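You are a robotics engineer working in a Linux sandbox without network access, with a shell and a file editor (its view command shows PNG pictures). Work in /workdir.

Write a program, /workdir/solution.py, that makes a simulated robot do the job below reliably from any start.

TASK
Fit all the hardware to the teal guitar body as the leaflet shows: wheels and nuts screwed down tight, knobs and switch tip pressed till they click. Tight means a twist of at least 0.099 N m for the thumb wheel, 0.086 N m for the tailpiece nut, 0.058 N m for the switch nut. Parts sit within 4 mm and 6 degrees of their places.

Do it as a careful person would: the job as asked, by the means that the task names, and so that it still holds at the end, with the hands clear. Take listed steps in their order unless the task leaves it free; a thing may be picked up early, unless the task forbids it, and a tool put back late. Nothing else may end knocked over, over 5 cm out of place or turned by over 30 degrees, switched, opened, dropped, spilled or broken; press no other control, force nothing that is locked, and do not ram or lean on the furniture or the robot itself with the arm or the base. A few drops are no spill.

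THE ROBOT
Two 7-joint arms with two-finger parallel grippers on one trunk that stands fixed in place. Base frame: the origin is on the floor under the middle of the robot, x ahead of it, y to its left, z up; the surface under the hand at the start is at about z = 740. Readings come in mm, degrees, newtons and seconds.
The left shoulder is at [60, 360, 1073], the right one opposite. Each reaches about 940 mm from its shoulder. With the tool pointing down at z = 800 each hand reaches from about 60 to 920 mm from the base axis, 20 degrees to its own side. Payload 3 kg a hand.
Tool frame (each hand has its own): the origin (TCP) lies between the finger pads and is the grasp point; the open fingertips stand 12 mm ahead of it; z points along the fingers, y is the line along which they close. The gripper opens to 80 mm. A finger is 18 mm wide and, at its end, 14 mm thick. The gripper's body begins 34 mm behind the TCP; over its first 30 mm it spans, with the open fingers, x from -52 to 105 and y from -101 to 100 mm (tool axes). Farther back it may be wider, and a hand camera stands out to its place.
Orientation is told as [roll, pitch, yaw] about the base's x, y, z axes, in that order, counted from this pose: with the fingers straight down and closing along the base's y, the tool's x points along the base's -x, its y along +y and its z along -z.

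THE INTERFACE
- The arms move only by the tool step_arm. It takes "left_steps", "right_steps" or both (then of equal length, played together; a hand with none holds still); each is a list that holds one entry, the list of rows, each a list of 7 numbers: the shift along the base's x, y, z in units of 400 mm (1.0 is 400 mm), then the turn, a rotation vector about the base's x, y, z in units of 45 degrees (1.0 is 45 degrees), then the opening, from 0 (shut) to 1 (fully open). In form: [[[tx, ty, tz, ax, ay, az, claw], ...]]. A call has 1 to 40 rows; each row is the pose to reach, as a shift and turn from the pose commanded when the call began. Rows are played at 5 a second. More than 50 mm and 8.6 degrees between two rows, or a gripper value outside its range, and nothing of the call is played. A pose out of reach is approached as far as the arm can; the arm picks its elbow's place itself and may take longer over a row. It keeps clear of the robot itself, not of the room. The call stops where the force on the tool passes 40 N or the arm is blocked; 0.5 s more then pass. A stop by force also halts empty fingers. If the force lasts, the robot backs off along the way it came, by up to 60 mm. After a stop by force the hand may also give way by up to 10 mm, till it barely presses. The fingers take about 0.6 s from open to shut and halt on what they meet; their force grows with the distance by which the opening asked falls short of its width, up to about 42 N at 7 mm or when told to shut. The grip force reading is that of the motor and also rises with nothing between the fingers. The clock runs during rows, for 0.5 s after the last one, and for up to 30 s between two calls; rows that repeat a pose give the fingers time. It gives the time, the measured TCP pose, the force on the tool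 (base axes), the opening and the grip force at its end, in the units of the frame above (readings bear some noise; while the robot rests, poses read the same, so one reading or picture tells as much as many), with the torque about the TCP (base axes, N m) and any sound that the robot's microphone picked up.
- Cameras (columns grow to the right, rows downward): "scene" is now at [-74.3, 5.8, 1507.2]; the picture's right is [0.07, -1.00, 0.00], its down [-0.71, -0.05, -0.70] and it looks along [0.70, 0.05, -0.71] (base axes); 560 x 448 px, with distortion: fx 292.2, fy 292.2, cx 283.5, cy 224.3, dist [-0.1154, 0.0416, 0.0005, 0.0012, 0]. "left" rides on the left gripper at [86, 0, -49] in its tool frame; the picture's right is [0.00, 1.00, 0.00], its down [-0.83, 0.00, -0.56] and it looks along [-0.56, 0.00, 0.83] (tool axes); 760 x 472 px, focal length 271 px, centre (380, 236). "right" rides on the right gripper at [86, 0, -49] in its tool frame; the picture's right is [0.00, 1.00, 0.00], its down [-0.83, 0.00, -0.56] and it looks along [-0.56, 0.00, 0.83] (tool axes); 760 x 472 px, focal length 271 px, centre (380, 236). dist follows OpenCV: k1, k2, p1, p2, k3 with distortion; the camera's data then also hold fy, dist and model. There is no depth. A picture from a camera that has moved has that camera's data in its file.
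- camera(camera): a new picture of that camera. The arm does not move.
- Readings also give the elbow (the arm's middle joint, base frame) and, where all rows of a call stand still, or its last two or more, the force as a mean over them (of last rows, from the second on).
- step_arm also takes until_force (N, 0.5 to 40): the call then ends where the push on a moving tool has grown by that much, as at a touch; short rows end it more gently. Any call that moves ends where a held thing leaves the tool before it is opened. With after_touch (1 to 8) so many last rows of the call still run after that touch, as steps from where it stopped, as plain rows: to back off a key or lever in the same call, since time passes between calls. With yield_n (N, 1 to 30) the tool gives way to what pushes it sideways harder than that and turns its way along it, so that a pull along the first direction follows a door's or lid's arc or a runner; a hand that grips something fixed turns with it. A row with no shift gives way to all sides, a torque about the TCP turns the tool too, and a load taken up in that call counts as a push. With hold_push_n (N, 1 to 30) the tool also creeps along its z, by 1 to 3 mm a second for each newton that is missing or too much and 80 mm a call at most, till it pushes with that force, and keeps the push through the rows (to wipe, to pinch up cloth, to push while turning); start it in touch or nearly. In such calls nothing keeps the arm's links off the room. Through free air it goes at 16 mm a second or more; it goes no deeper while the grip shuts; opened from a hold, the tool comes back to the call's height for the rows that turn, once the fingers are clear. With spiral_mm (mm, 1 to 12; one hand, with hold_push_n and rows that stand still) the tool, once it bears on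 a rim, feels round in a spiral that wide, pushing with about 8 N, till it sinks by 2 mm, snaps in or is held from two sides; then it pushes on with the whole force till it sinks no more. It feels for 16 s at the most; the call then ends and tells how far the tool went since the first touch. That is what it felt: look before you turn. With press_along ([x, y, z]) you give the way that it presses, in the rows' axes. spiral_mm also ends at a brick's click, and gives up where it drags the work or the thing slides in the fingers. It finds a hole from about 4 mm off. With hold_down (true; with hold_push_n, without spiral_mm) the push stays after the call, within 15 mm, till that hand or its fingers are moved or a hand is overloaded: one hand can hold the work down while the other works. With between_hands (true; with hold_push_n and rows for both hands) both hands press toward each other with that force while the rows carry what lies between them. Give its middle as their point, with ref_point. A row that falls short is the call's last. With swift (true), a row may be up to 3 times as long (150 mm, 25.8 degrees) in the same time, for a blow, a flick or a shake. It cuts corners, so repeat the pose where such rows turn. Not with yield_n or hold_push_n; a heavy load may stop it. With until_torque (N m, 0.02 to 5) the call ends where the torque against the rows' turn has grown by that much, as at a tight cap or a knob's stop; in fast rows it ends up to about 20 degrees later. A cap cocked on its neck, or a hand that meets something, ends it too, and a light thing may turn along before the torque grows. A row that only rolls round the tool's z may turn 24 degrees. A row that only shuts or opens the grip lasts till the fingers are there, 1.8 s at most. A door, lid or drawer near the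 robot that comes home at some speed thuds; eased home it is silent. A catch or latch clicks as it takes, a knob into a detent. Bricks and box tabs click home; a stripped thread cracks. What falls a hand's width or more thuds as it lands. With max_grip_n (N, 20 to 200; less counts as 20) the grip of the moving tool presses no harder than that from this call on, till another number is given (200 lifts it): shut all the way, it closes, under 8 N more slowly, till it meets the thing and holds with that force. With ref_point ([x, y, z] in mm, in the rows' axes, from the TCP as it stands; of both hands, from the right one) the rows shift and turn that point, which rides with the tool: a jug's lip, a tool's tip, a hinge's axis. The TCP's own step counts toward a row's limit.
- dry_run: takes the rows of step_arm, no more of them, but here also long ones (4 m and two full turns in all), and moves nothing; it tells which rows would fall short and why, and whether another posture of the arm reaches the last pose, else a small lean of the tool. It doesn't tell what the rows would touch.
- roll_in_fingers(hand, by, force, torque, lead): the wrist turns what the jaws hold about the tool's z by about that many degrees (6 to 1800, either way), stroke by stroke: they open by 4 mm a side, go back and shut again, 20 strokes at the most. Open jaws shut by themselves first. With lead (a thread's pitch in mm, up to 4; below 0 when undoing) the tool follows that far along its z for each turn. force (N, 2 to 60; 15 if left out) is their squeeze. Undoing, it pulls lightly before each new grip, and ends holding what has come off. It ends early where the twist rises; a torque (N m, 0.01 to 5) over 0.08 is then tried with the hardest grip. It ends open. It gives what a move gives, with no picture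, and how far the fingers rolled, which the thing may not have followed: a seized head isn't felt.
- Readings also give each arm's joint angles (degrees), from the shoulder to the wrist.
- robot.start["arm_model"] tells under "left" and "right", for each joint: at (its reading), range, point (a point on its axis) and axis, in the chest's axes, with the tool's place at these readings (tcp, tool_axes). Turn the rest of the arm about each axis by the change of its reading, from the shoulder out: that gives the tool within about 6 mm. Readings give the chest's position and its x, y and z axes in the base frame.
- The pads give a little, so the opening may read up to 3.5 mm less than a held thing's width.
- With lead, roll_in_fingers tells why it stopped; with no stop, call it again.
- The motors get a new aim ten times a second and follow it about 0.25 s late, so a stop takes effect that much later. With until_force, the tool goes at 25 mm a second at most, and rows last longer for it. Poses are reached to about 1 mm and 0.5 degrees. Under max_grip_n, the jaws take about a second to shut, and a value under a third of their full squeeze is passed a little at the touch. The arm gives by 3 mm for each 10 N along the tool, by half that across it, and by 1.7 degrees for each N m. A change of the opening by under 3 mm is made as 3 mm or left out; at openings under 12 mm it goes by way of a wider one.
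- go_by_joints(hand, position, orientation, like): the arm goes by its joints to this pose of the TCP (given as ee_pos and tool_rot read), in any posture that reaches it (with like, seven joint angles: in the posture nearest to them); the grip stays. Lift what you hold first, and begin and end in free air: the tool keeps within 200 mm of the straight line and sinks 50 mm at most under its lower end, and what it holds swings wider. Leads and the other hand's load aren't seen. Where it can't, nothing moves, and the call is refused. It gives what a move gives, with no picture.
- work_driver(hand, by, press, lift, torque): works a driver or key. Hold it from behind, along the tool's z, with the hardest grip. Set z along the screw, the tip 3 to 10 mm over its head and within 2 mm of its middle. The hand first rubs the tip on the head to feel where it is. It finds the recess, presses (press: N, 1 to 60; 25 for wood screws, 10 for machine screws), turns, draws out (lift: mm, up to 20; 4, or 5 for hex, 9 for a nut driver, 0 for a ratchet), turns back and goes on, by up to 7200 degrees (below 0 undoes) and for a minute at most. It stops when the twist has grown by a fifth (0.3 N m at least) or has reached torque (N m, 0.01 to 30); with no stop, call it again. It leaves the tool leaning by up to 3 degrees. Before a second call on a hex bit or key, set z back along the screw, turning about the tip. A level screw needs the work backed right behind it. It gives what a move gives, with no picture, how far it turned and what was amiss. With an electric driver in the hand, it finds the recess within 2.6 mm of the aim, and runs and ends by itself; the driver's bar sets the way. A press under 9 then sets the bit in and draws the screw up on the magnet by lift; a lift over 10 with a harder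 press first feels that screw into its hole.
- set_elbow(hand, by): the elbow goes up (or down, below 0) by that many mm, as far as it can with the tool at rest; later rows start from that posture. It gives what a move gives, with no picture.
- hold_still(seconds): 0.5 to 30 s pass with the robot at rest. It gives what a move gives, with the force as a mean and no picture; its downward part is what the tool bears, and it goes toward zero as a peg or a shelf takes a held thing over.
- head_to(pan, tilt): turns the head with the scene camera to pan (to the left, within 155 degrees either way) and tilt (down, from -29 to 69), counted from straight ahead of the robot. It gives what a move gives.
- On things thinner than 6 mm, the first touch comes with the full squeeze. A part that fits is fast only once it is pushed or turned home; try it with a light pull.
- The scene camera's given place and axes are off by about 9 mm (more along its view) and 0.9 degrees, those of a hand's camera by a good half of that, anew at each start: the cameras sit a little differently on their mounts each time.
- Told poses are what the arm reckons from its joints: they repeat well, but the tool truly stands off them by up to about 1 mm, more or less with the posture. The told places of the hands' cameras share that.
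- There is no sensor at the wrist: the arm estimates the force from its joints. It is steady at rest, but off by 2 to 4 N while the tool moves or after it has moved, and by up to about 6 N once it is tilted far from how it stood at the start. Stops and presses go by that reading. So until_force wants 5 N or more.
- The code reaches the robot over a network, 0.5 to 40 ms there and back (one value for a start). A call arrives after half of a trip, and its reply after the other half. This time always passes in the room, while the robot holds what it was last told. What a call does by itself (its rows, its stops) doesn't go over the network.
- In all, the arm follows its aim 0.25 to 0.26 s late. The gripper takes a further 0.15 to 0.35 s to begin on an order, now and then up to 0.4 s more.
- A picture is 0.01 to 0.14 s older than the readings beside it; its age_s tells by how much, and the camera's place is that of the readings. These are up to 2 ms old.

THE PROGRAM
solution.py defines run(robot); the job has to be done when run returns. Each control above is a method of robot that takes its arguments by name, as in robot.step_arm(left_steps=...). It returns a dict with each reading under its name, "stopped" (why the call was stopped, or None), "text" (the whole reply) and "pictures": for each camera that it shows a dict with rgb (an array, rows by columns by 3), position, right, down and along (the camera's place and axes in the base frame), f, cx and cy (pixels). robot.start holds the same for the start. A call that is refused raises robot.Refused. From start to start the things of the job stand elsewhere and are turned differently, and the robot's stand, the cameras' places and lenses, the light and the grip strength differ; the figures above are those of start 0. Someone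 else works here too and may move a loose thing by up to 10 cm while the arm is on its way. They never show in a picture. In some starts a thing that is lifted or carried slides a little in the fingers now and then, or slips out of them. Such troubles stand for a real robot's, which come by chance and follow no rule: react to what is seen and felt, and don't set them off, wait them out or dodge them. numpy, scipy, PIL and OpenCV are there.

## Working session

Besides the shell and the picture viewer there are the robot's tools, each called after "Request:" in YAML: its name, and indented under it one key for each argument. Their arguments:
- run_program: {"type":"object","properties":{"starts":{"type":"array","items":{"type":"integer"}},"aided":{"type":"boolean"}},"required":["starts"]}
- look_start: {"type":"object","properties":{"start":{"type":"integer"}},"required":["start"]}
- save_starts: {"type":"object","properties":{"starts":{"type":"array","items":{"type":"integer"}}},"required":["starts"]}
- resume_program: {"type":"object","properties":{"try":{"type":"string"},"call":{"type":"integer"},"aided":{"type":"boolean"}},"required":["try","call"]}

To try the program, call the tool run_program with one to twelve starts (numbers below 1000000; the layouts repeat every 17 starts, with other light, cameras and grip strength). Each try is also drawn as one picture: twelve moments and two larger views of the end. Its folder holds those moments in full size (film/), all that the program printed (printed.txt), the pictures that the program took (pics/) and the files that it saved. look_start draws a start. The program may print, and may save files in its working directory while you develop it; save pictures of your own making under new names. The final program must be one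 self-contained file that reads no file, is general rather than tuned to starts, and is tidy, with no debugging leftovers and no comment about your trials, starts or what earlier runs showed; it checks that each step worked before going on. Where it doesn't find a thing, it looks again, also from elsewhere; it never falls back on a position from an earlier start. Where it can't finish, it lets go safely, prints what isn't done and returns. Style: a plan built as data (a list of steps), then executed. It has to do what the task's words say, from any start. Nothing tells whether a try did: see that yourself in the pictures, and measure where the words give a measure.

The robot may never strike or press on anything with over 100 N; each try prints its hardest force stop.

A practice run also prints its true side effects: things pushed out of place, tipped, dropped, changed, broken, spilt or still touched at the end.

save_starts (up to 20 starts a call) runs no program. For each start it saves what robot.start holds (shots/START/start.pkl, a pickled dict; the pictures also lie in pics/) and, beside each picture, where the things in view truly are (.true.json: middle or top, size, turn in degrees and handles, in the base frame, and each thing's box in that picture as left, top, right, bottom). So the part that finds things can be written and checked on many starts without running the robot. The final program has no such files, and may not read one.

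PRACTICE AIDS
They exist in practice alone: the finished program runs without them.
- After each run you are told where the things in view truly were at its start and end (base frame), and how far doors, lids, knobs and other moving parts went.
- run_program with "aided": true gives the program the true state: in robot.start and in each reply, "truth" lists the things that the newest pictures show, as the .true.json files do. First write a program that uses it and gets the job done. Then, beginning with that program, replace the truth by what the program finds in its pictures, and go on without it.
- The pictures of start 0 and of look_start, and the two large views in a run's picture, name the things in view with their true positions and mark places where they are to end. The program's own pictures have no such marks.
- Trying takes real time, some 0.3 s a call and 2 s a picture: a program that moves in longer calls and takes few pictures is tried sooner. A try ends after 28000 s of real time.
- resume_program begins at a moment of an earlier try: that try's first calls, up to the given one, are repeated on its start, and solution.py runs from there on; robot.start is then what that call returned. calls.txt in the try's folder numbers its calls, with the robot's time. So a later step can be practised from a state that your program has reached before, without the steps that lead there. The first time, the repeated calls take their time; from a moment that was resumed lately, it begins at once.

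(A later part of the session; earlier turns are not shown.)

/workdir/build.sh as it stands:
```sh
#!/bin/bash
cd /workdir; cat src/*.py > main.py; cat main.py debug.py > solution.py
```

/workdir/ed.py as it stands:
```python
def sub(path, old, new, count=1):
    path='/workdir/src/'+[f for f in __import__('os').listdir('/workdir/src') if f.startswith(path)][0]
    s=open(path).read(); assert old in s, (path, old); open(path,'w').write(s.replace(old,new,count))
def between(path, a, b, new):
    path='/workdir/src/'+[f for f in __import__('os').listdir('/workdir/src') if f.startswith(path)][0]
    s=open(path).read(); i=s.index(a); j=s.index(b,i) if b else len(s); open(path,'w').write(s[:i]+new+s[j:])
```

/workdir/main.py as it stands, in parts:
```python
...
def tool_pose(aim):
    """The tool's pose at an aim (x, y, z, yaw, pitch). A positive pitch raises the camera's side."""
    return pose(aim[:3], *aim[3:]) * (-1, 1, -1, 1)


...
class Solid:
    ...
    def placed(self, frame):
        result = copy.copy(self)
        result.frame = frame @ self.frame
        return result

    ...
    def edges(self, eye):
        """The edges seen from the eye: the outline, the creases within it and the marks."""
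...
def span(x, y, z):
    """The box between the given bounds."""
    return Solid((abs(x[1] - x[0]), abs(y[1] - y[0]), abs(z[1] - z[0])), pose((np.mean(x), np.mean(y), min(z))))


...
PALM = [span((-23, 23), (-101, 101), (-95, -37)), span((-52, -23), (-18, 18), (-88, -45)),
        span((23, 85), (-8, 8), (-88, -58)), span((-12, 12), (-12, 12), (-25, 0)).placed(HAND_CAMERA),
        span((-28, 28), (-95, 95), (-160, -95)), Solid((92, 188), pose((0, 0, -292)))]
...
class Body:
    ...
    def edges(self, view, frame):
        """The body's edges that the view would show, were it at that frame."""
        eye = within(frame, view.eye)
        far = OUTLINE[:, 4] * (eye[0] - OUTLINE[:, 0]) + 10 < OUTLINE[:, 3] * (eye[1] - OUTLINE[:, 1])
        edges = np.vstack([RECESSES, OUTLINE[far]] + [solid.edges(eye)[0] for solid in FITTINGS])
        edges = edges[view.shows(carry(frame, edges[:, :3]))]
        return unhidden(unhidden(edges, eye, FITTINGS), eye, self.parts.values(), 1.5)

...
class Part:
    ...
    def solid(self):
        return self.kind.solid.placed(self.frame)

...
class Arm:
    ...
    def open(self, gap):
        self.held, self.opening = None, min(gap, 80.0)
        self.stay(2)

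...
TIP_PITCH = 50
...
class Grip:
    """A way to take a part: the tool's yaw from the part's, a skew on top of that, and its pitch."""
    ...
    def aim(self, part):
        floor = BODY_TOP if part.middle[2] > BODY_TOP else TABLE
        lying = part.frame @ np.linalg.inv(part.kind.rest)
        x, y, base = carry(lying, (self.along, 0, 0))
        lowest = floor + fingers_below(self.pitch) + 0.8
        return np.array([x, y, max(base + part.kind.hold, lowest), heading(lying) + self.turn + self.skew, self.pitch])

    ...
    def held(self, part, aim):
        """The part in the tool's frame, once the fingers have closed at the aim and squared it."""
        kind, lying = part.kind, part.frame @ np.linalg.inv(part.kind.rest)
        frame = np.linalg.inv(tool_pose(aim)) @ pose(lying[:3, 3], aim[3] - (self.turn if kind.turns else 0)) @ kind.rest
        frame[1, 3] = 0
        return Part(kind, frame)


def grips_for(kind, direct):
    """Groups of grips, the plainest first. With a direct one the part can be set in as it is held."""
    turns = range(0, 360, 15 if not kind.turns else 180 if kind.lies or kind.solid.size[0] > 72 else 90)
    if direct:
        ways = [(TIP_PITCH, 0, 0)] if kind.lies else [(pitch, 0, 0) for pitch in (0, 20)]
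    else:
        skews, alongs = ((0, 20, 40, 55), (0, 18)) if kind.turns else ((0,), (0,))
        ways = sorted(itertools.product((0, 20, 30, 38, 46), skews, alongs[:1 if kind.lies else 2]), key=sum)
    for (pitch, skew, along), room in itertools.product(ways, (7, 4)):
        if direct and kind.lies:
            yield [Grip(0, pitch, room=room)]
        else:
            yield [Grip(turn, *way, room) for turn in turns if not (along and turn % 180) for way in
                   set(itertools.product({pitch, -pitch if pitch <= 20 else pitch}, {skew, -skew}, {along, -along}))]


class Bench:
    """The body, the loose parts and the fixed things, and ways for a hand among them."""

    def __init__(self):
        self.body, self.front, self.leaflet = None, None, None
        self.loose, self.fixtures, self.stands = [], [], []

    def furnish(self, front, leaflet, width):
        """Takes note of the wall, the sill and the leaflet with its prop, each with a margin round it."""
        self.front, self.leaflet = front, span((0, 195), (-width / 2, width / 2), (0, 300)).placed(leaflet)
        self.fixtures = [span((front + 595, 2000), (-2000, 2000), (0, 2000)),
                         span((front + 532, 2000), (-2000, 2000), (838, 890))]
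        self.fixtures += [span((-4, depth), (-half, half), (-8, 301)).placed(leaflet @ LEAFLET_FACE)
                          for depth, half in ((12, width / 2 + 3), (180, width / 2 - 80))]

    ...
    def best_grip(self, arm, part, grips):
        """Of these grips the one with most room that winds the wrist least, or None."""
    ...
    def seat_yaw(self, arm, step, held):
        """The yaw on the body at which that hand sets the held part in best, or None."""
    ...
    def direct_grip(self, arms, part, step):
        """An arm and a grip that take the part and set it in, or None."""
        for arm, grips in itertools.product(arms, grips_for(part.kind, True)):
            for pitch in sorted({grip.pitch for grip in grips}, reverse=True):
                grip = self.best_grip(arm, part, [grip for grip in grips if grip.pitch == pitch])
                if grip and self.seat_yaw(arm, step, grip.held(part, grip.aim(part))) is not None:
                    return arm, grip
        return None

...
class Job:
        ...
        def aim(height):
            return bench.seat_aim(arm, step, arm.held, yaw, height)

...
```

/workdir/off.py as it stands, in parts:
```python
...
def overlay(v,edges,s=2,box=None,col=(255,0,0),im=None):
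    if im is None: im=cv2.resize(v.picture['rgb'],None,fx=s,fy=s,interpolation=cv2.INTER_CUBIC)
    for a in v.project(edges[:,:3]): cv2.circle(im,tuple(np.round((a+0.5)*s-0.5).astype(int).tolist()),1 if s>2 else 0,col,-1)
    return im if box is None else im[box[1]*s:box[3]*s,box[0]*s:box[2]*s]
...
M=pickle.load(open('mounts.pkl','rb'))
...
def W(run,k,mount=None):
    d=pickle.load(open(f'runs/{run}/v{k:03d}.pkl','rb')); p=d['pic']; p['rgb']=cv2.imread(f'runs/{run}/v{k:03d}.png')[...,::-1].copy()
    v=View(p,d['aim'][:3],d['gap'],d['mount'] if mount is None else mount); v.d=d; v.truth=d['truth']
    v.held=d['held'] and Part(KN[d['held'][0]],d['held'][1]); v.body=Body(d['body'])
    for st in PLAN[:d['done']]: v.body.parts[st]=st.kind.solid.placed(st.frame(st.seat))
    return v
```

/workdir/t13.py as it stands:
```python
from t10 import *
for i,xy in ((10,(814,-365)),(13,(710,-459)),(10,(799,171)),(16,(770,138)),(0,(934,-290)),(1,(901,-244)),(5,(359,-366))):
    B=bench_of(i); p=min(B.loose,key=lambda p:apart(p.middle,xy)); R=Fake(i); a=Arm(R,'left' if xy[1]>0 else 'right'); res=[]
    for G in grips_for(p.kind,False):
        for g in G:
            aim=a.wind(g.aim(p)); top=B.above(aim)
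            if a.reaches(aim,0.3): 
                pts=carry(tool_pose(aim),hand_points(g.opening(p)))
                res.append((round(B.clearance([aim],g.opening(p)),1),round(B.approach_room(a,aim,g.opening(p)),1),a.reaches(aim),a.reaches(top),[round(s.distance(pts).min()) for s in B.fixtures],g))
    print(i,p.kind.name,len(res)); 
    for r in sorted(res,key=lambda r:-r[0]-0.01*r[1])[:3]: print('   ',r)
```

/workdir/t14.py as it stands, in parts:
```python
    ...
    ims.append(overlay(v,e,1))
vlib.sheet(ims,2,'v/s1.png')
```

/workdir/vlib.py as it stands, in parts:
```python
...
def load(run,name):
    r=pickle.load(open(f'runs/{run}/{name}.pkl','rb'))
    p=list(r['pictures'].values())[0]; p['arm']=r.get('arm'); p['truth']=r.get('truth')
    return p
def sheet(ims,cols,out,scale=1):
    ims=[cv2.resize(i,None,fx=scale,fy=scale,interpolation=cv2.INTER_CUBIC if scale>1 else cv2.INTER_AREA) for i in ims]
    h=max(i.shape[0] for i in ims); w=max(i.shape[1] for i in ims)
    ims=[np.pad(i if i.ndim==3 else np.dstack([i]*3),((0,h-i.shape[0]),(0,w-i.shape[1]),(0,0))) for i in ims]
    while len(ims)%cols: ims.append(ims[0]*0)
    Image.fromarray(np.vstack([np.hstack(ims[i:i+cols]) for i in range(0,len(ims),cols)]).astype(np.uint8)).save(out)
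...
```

Request:
run_program:
  starts: [2]
  aided: true

```text
start 2: the program ran to its end; ended at 25 s after 17 calls; force stops 0; side effects: none; picture: runs/015_start2/film.png
truly, at the start (base frame, mm): guitar body middle [459.0, -15.0, 775.0], turned -90.0 degrees; gold pickup middle [410.0, 268.0, 755.0], turned 178.0 degrees; pickup ring middle [497.0, 422.0, 744.0], turned -26.0 degrees; black pickup middle [352.0, 410.0, 755.0], turned 42.0 degrees; pickup ring middle [635.0, 397.0, 744.0], turned -161.0 degrees; guitar bridge middle [739.0, 208.0, 747.0], turned -18.0 degrees; tailpiece middle [589.0, 280.0, 746.0], turned 129.0 degrees; switch ring middle [383.0, -282.0, 759.0], turned -66.0 degrees; thumb wheel middle [279.0, -95.0, 744.0], turned -26.0 degrees; tailpiece nut middle [519.0, -340.0, 745.0], turned -180.0 degrees; thumb wheel middle [577.0, -327.0, 744.0], turned 6.0 degrees; tailpiece nut middle [389.0, -339.0, 745.0], turned -11.0 degrees; cream knob middle [447.0, -462.0, 748.0], turned 131.0 degrees; cream knob middle [450.0, -273.0, 748.0], turned -87.0 degrees; black knob middle [470.0, -337.0, 748.0], turned 56.0 degrees; black knob middle [456.0, -391.0, 748.0], turned -22.0 degrees
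truly, at the end (base frame, mm): guitar body middle [459.0, -15.0, 775.0], turned -90.0 degrees; gold pickup middle [410.0, 268.0, 755.0], turned 178.0 degrees; pickup ring middle [497.0, 422.0, 744.0], turned -26.0 degrees; black pickup middle [352.0, 410.0, 755.0], turned 42.0 degrees; pickup ring middle [635.0, 397.0, 744.0], turned -161.0 degrees; guitar bridge middle [739.0, 208.0, 747.0], turned -18.0 degrees; tailpiece middle [589.0, 280.0, 746.0], turned 129.0 degrees; switch ring middle [383.0, -282.0, 759.0], turned -66.0 degrees; thumb wheel middle [279.0, -95.0, 744.0], turned -26.0 degrees; tailpiece nut middle [519.0, -340.0, 745.0], turned -180.0 degrees; thumb wheel middle [577.0, -327.0, 744.0], turned 6.0 degrees; tailpiece nut middle [389.0, -339.0, 745.0], turned -11.0 degrees; cream knob middle [447.0, -462.0, 748.0], turned 131.0 degrees; cream knob middle [450.0, -273.0, 748.0], turned -87.0 degrees; black knob middle [470.0, -337.0, 748.0], turned 56.0 degrees; black knob middle [456.0, -391.0, 748.0], turned -22.0 degrees
```

```bash
cd /workdir; cat > t12.py <<'E'
from t10 import *
ims=[]
for k in range(3):
    v=W('015_start2',k+1,M[2,'R'][0]); T=tool_pose(pickle.load(open(f'runs/015_start2/H{k}.pkl','rb')))
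    e=np.vstack([s.placed(T).edges(v.eye)[0] for s in PALM]); ims.append(overlay(v,e,2,(230,30,560,420)))
vlib.sheet(ims,3,'v/s1.png',0.7)
E
python t12.py
```

```text
(no output)
```

View /workdir/v/s1.png

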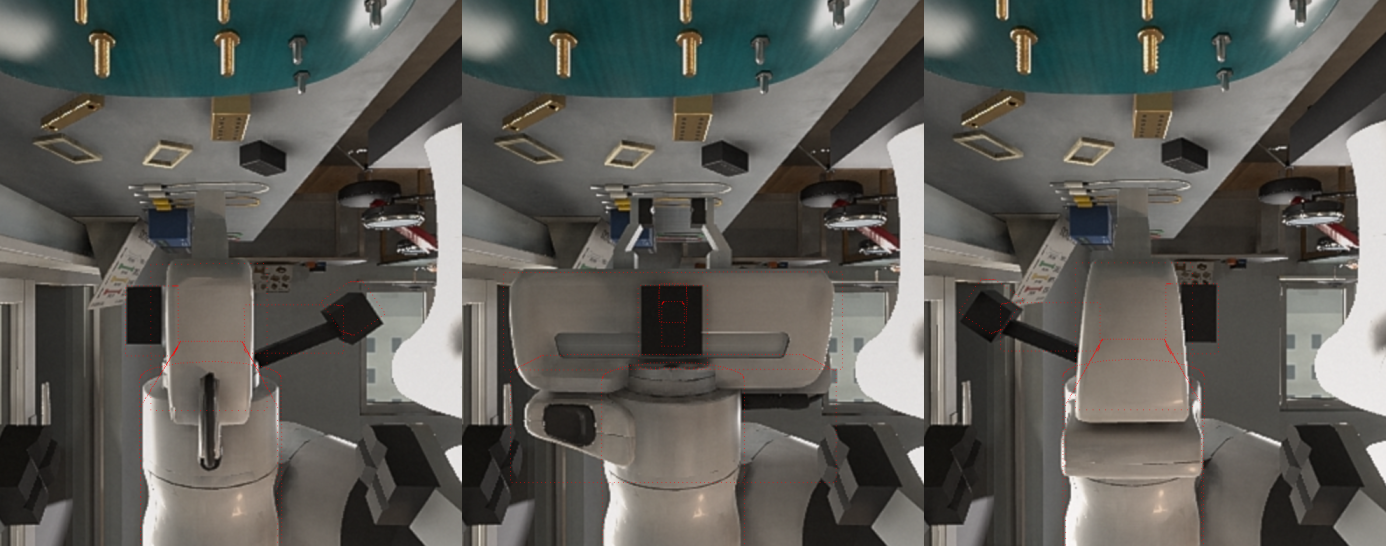

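```bash
cd /workdir; python - <<'E'
from ed import *
sub('60','span((front + 532, 2000), (-2000, 2000), (838, 890))]','span((front + 534, 2000), (leaflet[1, 3], 2000), (847, 888))]')
between('60','def grips_for','class Bench','''def grips_for(kind, direct):
    """Groups of grips, the plainest first. With a direct one the part can be set in as it is held."""
    length = kind.solid.size[0]
    turns = range(0, 360, 15 if not kind.turns else 180 if kind.lies or length > 72 else 90)
    if direct and kind.lies:
        return [[Grip(0, TIP_PITCH)]]
    pitches = (0, 10, -10, 20, -20) if direct else (0, 10, -10, 20, -20, 30, -28, 38, 46, 50)
    skews = (0, 20, 35, 50) if kind.turns and not direct else (0,)
    alongs = (0, 15, 30) if length > 72 and not direct else (0,)
    ways = sorted(itertools.product(pitches, skews, alongs), key=lambda way: np.abs(way).sum())
    return [[Grip(turn, pitch, *way, room) for turn in turns for way in set(itertools.product((skew, -skew), (along, -along)))]
            for (pitch, skew, along), room in itertools.product(ways, (7, 4))]


''')
between('60','        for arm, grips in itertools.product(arms, grips_for(part.kind, True)):','        return None','''        for arm, grips in itertools.product(arms, grips_for(part.kind, True)):
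            grip = self.best_grip(arm, part, grips)
            if grip and self.seat_yaw(arm, step, grip.held(part, grip.aim(part))) is not None:
                return arm, grip
''')
E
./build.sh; python t13.py
```

```text
10 tailpiece nut 282
    (np.float64(7.2), np.float64(7.2), np.True_, np.True_, [23, 213, 8, 77], Grip(turn=45, pitch=-10, skew=0, along=0, room=7))
    (np.float64(7.2), np.float64(7.2), np.True_, np.True_, [36, 236, 15, 89], Grip(turn=0, pitch=-20, skew=0, along=0, room=7))
    (np.float64(7.2), np.float64(7.2), np.True_, np.True_, [31, 237, 14, 94], Grip(turn=15, pitch=-20, skew=0, along=0, room=7))
13 black knob 380
    (np.float64(6.8), np.float64(6.8), np.True_, np.True_, [33, 244, 21, 98], Grip(turn=30, pitch=0, skew=0, along=0, room=7))
    (np.float64(6.8), np.float64(6.8), np.True_, np.True_, [36, 241, 19, 100], Grip(turn=45, pitch=0, skew=0, along=0, room=7))
    (np.float64(6.8), np.float64(6.8), np.True_, np.True_, [33, 235, 21, 98], Grip(turn=60, pitch=0, skew=0, along=0, room=7))
10 bridge 948
    (np.float64(4.2), np.float64(-0.6), np.True_, np.True_, [64, 4, 9, 54], Grip(turn=180, pitch=20, skew=50, along=30, room=7))
    (np.float64(4.2), np.float64(-0.6), np.True_, np.True_, [64, 4, 12, 95], Grip(turn=0, pitch=-20, skew=50, along=30, room=7))
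    (np.float64(4.1), np.float64(1.2), np.True_, np.True_, [64, 4, 9, 53], Grip(turn=180, pitch=10, skew=35, along=30, room=7))
16 bridge 920
    (np.float64(4.9), np.float64(1.7), np.True_, np.True_, [68, 14, 7, 86], Grip(turn=180, pitch=-10, skew=-50, along=-30, room=7))
    (np.float64(3.0), np.float64(1.7), np.True_, np.True_, [68, 14, 7, 86], Grip(turn=180, pitch=-10, skew=-50, along=-30, room=4))
    (np.float64(3.0), np.float64(-2.1), np.True_, np.True_, [77, 26, 3, 83], Grip(turn=180, pitch=-20, skew=-50, along=-30, room=7))
0 switch nut 22
    (np.float64(-7.6), -1, np.False_, np.True_, [71, 150, -8, -5], Grip(turn=150, pitch=46, skew=0, along=0, room=7))
    (np.float64(-7.6), -1, np.False_, np.True_, [71, 150, -8, -5], Grip(turn=150, pitch=46, skew=0, along=0, room=4))
    (np.float64(-7.6), np.float64(-7.6), np.True_, np.True_, [76, 174, -8, 26], Grip(turn=180, pitch=46, skew=0, along=0, room=7))
1 cream knob 54
    (np.float64(6.8), np.float64(6.8), np.True_, np.True_, [81, 250, 13, 73], Grip(turn=30, pitch=-28, skew=0, along=0, room=7))
    (np.float64(3.8), np.float64(3.8), np.True_, np.True_, [81, 250, 13, 73], Grip(turn=30, pitch=-28, skew=0, along=0, room=4))
    (np.float64(-5.3), np.float64(-5.3), np.True_, np.True_, [115, 219, -5, 51], Grip(turn=180, pitch=50, skew=0, along=0, room=7))
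5 switch ring 314
    (np.float64(4.8), -1, np.True_, np.False_, [427, 405, 225, 228], Grip(turn=0, pitch=0, skew=0, along=0, room=7))
    (np.float64(4.8), -1, np.True_, np.False_, [434, 421, 234, 249], Grip(turn=15, pitch=0, skew=0, along=0, room=7))
    (np.float64(4.8), -1, np.True_, np.False_, [434, 441, 237, 257], Grip(turn=30, pitch=0, skew=0, along=0, room=7))
```

```bash
cd /workdir && wc -l src/*.py debug.py && cat src/00_head.py src/10_geometry.py src/20_model.py
```

```text
   16 src/00_head.py
  189 src/10_geometry.py
  165 src/20_model.py
  109 src/30_view.py
  137 src/40_find.py
  120 src/45_parts.py
   35 src/47_room.py
  128 src/50_arm.py
  213 src/60_bench.py
  414 src/70_job.py
   41 debug.py
 1567 total
"""Fits the hardware to the guitar body as the leaflet shows.

Lengths are in mm, angles in degrees, forces in N and twists in N m.
"""
import contextlib
import copy
import functools
import itertools
from dataclasses import dataclass, field, replace

import cv2
import numpy as np
from scipy import ndimage
from scipy.interpolate import CubicSpline
from scipy.spatial.transform import Rotation

# ---------------------------------------------------------------------------------------------
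# Poses and solids
# ---------------------------------------------------------------------------------------------


def pose(at=(0, 0, 0), yaw=0.0, pitch=0.0):
    """The 4 x 4 pose at a point, pitched about y and then turned about z."""
    cy, sy = np.cos(np.radians(yaw)), np.sin(np.radians(yaw))
    cp, sp = np.cos(np.radians(pitch)), np.sin(np.radians(pitch))
    return np.array([[cy * cp, -sy, cy * sp, at[0]], [sy * cp, cy, sy * sp, at[1]],
                     [-sp, 0, cp, at[2]], [0, 0, 0, 1.0]])


def nudge(step):
    """The pose of a shift and a rotation vector."""
    result = pose(step[:3])
    result[:3, :3] = Rotation.from_rotvec(step[3:6], degrees=True).as_matrix()
    return result


def tool_pose(aim):
    """The tool's pose at an aim (x, y, z, yaw, pitch). A positive pitch raises the camera's side."""
    return pose(aim[:3], *aim[3:]) * (-1, 1, -1, 1)


def aim_of(tool):
    return np.r_[tool[:3, 3], heading(tool), np.degrees(np.arctan2(tool[2, 0], -tool[2, 2]))]


def between(aims, stride, swing):
    """The stations after the first aim, at most a stride and a swing apart, along straight legs."""
    stations = []
    for a, b in zip(aims, aims[1:]):
        count = int(max(np.linalg.norm((b - a)[:3]) / stride, np.linalg.norm((b - a)[3:]) / swing)) + 1
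        stations += list(np.linspace(a, b, count + 1)[1:])
    return stations


def carry(frame, points):
    """Points given in a frame, told in its parent."""
    return np.asarray(points, float) @ frame[:3, :3].T + frame[:3, 3]


def within(frame, points):
    """Points given in a frame's parent, told in the frame."""
    return (np.asarray(points, float) - frame[:3, 3]) @ frame[:3, :3]


def heading(frame):
    return np.degrees(np.arctan2(-frame[0, 1], frame[1, 1]))


def wrap(angle, period=360.0):
    return (angle + period / 2) % period - period / 2


def apart(a, b):
    """The level distance between two points."""
    return float(np.hypot(a[0] - b[0], a[1] - b[1]))


def line(a, b, spacing=3.0):
    """Points along a straight edge, and its direction at each."""
    a, b = np.asarray(a, float), np.asarray(b, float)
    length = np.linalg.norm(b - a)
    count = max(2, round(length / spacing))
    share = (np.arange(count)[:, None] + 0.5) / count
    return np.hstack([a + (b - a) * share, np.tile((b - a) / length, (count, 1))])


def circle(x, y, z, radius):
    turn = np.linspace(0, 2 * np.pi, max(10, round(2.6 * radius)), endpoint=False)
    cos, sin = np.cos(turn), np.sin(turn)
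    return np.c_[x + radius * cos, y + radius * sin, z + 0 * cos, -sin, cos, 0 * cos]


def rectangle(x, y, z, length, width, spacing=3.0):
    corners = [(x + a * length / 2, y + b * width / 2, z) for a, b in ((-1, -1), (1, -1), (1, 1), (-1, 1))]
    return np.vstack([line(corners[i - 1], corners[i], spacing) for i in range(4)])


def loop(corners, spacing=2.5):
    """Points evenly spread round a closed polygon, and its direction at each."""
    sides = np.roll(corners, -1, axis=0) - corners
    lengths = np.linalg.norm(sides, axis=1)
    starts = np.cumsum(lengths) - lengths
    stations = np.arange(spacing / 2, lengths.sum(), spacing)
    side = np.searchsorted(starts, stations, side='right') - 1
    ways = sides[side] / lengths[side, None]
    return np.hstack([corners[side] + ways * (stations - starts[side])[:, None], ways])


def moved(frame, edges):
    """Edge points (place and direction) given in a frame, told in its parent."""
    return np.hstack([carry(frame, edges[:, :3]), edges[:, 3:] @ frame[:3, :3].T])


class Solid:
    """A box (length, width, height) or a drum (diameter, height) that stands on its frame.

    From the height `shoulder` up it narrows, by `inset` all round. Marks are edges on its two ends.
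    """

    def __init__(self, size, frame=None, shoulder=0.0, inset=0.0, marks=(), marks_below=()):
        self.size, self.shoulder, self.inset = size, shoulder, inset
        self.marks, self.marks_below = marks, marks_below
        self.frame = np.eye(4) if frame is None else frame
        self.round, self.height = len(size) == 2, size[-1]
        self.half = np.array([size[0], size[-2], size[-1]]) / 2

    def placed(self, frame):
        result = copy.copy(self)
        result.frame = frame @ self.frame
        return result

    def rim(self, z, inset=0.0):
        x, y = self.half[:2] - inset
        return circle(0, 0, z, x) if self.round else rectangle(0, 0, z, 2 * x, 2 * y)

    def corners(self):
        turn = np.linspace(0, 2 * np.pi, 32, endpoint=False)
        unit = np.c_[np.cos(turn), np.sin(turn)] if self.round else np.array([(1, 1), (1, -1), (-1, 1), (-1, -1)])
        return np.vstack([np.c_[unit * (self.half[:2] - inset), np.full(len(unit), z)]
                          for z, inset in ((0, 0), (self.shoulder, 0), (self.height, self.inset))])

    def edges(self, eye):
        """The edges seen from the eye: the outline, the creases within it and the marks."""
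        eye = within(self.frame, eye)
        sight = (0, 0, self.half[2]) - eye
        sight /= np.linalg.norm(sight)
        corners = self.corners()
        flat = (corners - eye) / ((corners - eye) @ sight)[:, None] @ np.linalg.svd(sight[None])[2][1:].T
        hull = corners[cv2.convexHull(flat.astype(np.float32), returnPoints=False)[:, 0]]
        creases, marks = np.zeros((2, 0, 6))
        for z, inset, seen, extra in ((0, 0, eye[2] < 0, self.marks_below),
                                      (self.height, self.inset, eye[2] > self.height, self.marks)):
            if seen:
                rim = self.rim(z, inset)
                creases = rim[rim[:, 4] * (eye[0] - rim[:, 0]) > rim[:, 3] * (eye[1] - rim[:, 1])]
                marks = np.vstack([marks, *extra])
        return [moved(self.frame, edges) for edges in (loop(hull), creases, marks)]

    def hides(self, points, eye, margin=-0.3):
        """Which of the points lie behind or within the solid, grown by the margin."""
        start = within(self.frame, points) - [0, 0, self.half[2]]
        way = within(self.frame, eye) - [0, 0, self.half[2]] - start
        way = np.where(np.abs(way) < 1e-9, 1e-9, way)
        half = self.half + margin
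        ends = np.sort([(-half - start) / way, (half - start) / way], axis=0)
        enter, leave = np.maximum(ends[0].max(1), 0), np.minimum(ends[1].min(1), 1)
        hidden = enter < leave
        if self.round:
            nearest = np.clip(-(start * way)[:, :2].sum(1) / (way[:, :2] ** 2).sum(1), enter, leave)
            hidden &= np.linalg.norm((start + nearest[:, None] * way)[:, :2], axis=1) < half[0]
        return hidden

    def distance(self, points):
        """How far the points are from the solid; negative within it."""
        local = np.abs(within(self.frame, points) - [0, 0, self.half[2]])
        if self.round:
            return outside_by(np.c_[np.hypot(local[:, 0], local[:, 1]), local[:, 2]] - self.half[1:])
        return outside_by(local - self.half)

    def surface(self, spacing):
        """Points spread over its faces."""
        axes = [np.linspace(-half, half, int(2 * half / spacing) + 2) for half in self.half]
        points = np.stack(np.meshgrid(*axes), -1).reshape(-1, 3)
        points = points[np.isclose(np.abs(points), self.half).any(1)]
        if self.round:
            points[:, :2] *= (np.abs(points[:, :2]).max(1) / (np.hypot(*points[:, :2].T) + 1e-9))[:, None]
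        return carry(self.frame, points + (0, 0, self.half[2]))


def outside_by(beyond):
    """The signed distances of points that lie by these amounts beyond faces at right angles."""
    return np.linalg.norm(np.maximum(beyond, 0), axis=1) + np.minimum(beyond.max(1), 0)


def span(x, y, z):
    """The box between the given bounds."""
    return Solid((abs(x[1] - x[0]), abs(y[1] - y[0]), abs(z[1] - z[0])), pose((np.mean(x), np.mean(y), min(z))))


def unhidden(edges, eye, solids, margin=-0.3):
    for solid in solids:
        edges = edges[~solid.hides(edges[:, :3], eye, margin)]
    return edges


# ---------------------------------------------------------------------------------------------
# The robot's hand, the body and the hardware
# ---------------------------------------------------------------------------------------------

TABLE, BODY_TOP = 740.0, 782.0
HAND_CAMERA = np.array([[0, -0.8273, -0.5618, 86], [1, 0, 0, 0], [0, -0.5618, 0.8273, -49], [0, 0, 0, 1]])
MOUNT_SPREAD = (3, 3, 3, 0.5, 0.5, 0.5)
EDGE_STRENGTH = 0.4
FINGERTIP, FINGER_WIDTH = 12.2, 18.0
PALM = [span((-23, 23), (-101, 101), (-95, -37)), span((-52, -23), (-18, 18), (-88, -45)),
        span((23, 85), (-8, 8), (-88, -58)), span((-12, 12), (-12, 12), (-25, 0)).placed(HAND_CAMERA),
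        span((-28, 28), (-95, 95), (-160, -95)), Solid((92, 188), pose((0, 0, -292)))]


def finger_solids(gap, tip=10.0):
    return [span((-9, 9), (side * (gap / 2 + inner), side * (gap / 2 + outer)), z) for side in (1, -1)
            for inner, outer, z in ((0, 14, (-6, tip)), (8, 22, (-16, -6)), (0, 26, (-40, -16)))]


@functools.lru_cache(maxsize=None)
def hand_points(gap):
    """Points spread over the hand, in the tool's frame."""
    return np.vstack([solid.surface(6) for solid in finger_solids(gap, FINGERTIP)]
                     + [solid.surface(10) for solid in PALM])


def fingers_below(pitch):
    """How far the fingers reach below the TCP."""
    return FINGERTIP * np.cos(np.radians(pitch)) + FINGER_WIDTH / 2 * abs(np.sin(np.radians(pitch)))


def pad_edges(gap):
    """The edges of the dark finger pads that the hand's camera sees, in the tool's frame."""
    lines = (((8.8, 9.35, 7), (8.8, 9.35, -4)), ((8.8, 2, 9.45), (8.8, 13, 9.45)),
             ((8.8, 1.5, -5.7), (8.8, 7.5, -5.7)), ((-8.8, 1.5, -5.7), (-8.8, 7, -5.7)),
             ((6, 8.1, -6), (-6, 8.1, -6)))
    return np.vstack([line(*[(x, side * (gap / 2 + y), z) for x, y, z in ends], spacing=1.5)
                      for side in (1, -1) for ends in lines])


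# The body's frame lies on its top face, in the middle of the bridge cavity, with x toward the neck.
POSTS, STUDS, SWITCH = ((-55, 37), (-55, -37)), ((-107, 41), (-107, -41)), (125, 86)
INNER_SHAFTS, OUTER_SHAFTS = ((-33, -96), (-111, -88)), ((-76.6, -124.7), (-151, -100))
CONTOUR = np.array([
    (179.5, 28.5), (175.0, 50.0), (180.5, 73.2), (192.8, 87.8), (196.6, 98.7), (187.4, 114.2),
    (161.0, 119.0), (124.8, 118.7), (92.5, 109.8), (63.0, 103.3), (33.2, 108.9), (-6.7, 124.8),
    (-47.0, 139.1), (-87.0, 147.3), (-126.8, 140.4), (-155.5, 124.5), (-175.2, 90.4), (-184.9, 50.2),
    (-187.8, 0.0), (-184.8, -50.1), (-175.4, -90.4), (-156.2, -126.4), (-127.1, -143.2), (-87.0, -149.8),
    (-47.0, -141.2), (-7.2, -126.4), (32.9, -109.8), (63.0, -102.6), (92.6, -109.0), (129.0, -114.3),
    (156.8, -109.7), (170.3, -94.1), (161.5, -73.8), (157.5, -58.0), (165.9, -42.7), (175.5, -27.7)])
RECESSES = np.vstack([rectangle(0, 0, 0, 40, 72), rectangle(82, 0, 0, 40, 72), line((125, -25, 0), (125, 25, 0)),
                      line((125, 27, 0), (170, 27, 0)), line((125, -27, 0), (170, -27, 0))])
FITTINGS = [Solid(size, pose((*at, 0))) for places, sizes in (
    (POSTS, ((12, 2.5), (5, 26))), (STUDS, ((16, 2.5), (8, 24))), ((SWITCH,), ((12, 11), (3.6, 28))),
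    (INNER_SHAFTS + OUTER_SHAFTS, ((12, 2.5), (5.7, 14)))) for at in places for size in sizes]


def smooth_contour():
    run_length = np.r_[0, np.cumsum(np.linalg.norm(np.diff(CONTOUR, axis=0), axis=1))]
    spline, stations = CubicSpline(run_length, np.c_[CONTOUR, np.full(len(CONTOUR), -1.6)]), np.arange(0, run_length[-1], 7)
    return np.hstack([spline(stations), spline(stations, 1)])


OUTLINE = smooth_contour()
OFF_OUTLINE = np.array([[-cv2.pointPolygonTest(OUTLINE[:, :2].astype(np.float32), (x, y), True)
                         for y in range(-300, 301, 4)] for x in range(-300, 301, 4)])

# The leaflet's frame lies on the table under the middle of its lower edge. It leans back by 30 degrees.
LEAFLET_FACE = pose((0, 0, 6), pitch=30)
LEAFLET_EDGES = moved(LEAFLET_FACE, np.vstack(
    [line((0, -202, z), (0, 202, z), 12) for z in (0, 96, 183, 271, 297)]
    + [line((0, y, z), (0, y, 271), 8) for y, z in ((-210, 0), (-101, 96), (0, 8), (101, 96), (210, 0))]))

# The ways a colour may look, as bounds on log ratios to the surroundings. Gold tops may glare white.
COLOURS = {
    'black': [{'darkest': (-9, -0.45), 'warmth': (-9, 0.15)}],
    'gold': [{'warmth': (0.3, 9), 'redness': (-9, 0.25)}, {'top': (0.25, 9), 'warmth': (-9, 0.05)}],
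    'cream': [{'top': (0.12, 9), 'warmth': (-9, 0.27)}],
    'chrome': [{'top': (-0.45, 9), 'warmth': (-9, 0.17)}],
    'orange': [{'redness': (0.38, 9)}]}


@dataclass(frozen=True, eq=False)
class Kind:
    """A kind of part. Its frame lies in the middle of its underside, with x along its length.

    `hold` is the TCP's height over what it lies on, `rest` the way it lies, and `stand` the
    height of the stand that it may lie on.
    """
    name: str
    solid: Solid
    colour: str
    hold: float = 13.0
    rest: np.ndarray = field(default_factory=pose)
    stand: float = 0.0

    @property
    def lies(self):
        return self.rest[2, 2] < 0.5

    @property
    def turns(self):
        """The period of its yaw as it lies on the table, or 0 where the yaw doesn't matter."""
        return 360 if self.lies else 0 if self.solid.round else 180


def pierced(size, radius, places=((0, 0),), **shape):
    return Solid(size, marks=[circle(x, y, size[-1], radius) for x, y in places], **shape)


POLES = list(itertools.product(np.linspace(-25, 25, 6), (-9, 9)))
KNOB = Solid((24.5, 16), shoulder=7, inset=1.1)
TAILPIECE = Kind('tailpiece', pierced((103.7, 17.8, 11.8), 4.75, ((-41, 0), (41, 0))), 'gold')
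BRIDGE = Kind('bridge', pierced((91.7, 14, 9.5), 3.2, ((-37, 0), (37, 0))), 'gold')
BLACK_PICKUP = Kind('black pickup', pierced((69.3, 37.3, 30), 2.4, POLES, shoulder=29, inset=0.8), 'black', 31)
GOLD_PICKUP = Kind('gold pickup', Solid((69.3, 37.3, 30), shoulder=29, inset=0.8), 'gold', 31)
PICKUP_RING = Kind('pickup ring', Solid((89.3, 49.3, 8), marks=[rectangle(0, 0, 8, 72, 40)]), 'cream')
WHEEL = Kind('thumb wheel', pierced((21.6, 8), 2.8), 'gold')
TAILPIECE_NUT = Kind('tailpiece nut', pierced((21.6, 10.7), 4.3), 'black')
SWITCH_RING = Kind('switch ring', pierced((36, 2), 6.55), 'cream', 8, stand=18)
SWITCH_NUT = Kind('switch nut', pierced((20, 8), 6.2), 'chrome')
SWITCH_TIP = Kind('switch tip', Solid((12, 18), shoulder=14.5, inset=2, marks_below=[circle(0, 0, 0, 2.1)]),
                  'orange', rest=pose((-9, 0, 6), pitch=90))
CREAM_KNOB = Kind('cream knob', KNOB, 'cream', 16)
BLACK_KNOB = Kind('black knob', KNOB, 'black', 16)
KINDS = (TAILPIECE, BRIDGE, BLACK_PICKUP, GOLD_PICKUP, PICKUP_RING, WHEEL, TAILPIECE_NUT, SWITCH_RING,
         SWITCH_NUT, SWITCH_TIP, CREAM_KNOB, BLACK_KNOB)


@dataclass(frozen=True, eq=False)
class Step:
    """Puts a part at its place on the body, and screws or presses it home if that is asked.

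    The heights are of the part's underside over the body's top: where it meets what it goes
    over or into (`entry`), where it comes to rest by itself (`start`) and where it is home (`seat`).
    """
    kind: Kind
    place: tuple
    entry: float
    start: float
    seat: float
    finish: str = 'rest'
    lead: float = 0.0
    tight: float = 0.0

    def frame(self, height, yaw=90.0):
        return pose((*self.place, height), yaw)


PLAN = [
    Step(TAILPIECE, (-107, 0), 24, 3, 3),
    *(Step(WHEEL, post, 26, 8, 2.5, 'screw', lead=0.8, tight=0.099) for post in POSTS),
    Step(BRIDGE, (-55, 0), 26, 10.5, 10.5),
    *(Step(TAILPIECE_NUT, stud, 24, 22.5, 15, 'screw', lead=1.25, tight=0.086) for stud in STUDS),
    Step(BLACK_PICKUP, (0, 0), 0, -16, -16),
    Step(GOLD_PICKUP, (82, 0), 0, -16, -16),
    Step(PICKUP_RING, (0, 0), 14, 0, 0),
    Step(PICKUP_RING, (82, 0), 14, 0, 0),
    Step(SWITCH_RING, SWITCH, 11, 0, 0),
    Step(SWITCH_NUT, SWITCH, 11, 8, 2, 'screw', lead=0.8, tight=0.058),
    Step(SWITCH_TIP, SWITCH, 28, 18, 16, 'press'),
    *(Step(CREAM_KNOB, shaft, 15, 4.5, 3, 'press') for shaft in INNER_SHAFTS),
    *(Step(BLACK_KNOB, shaft, 15, 4.5, 3, 'press') for shaft in OUTER_SHAFTS)]
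```

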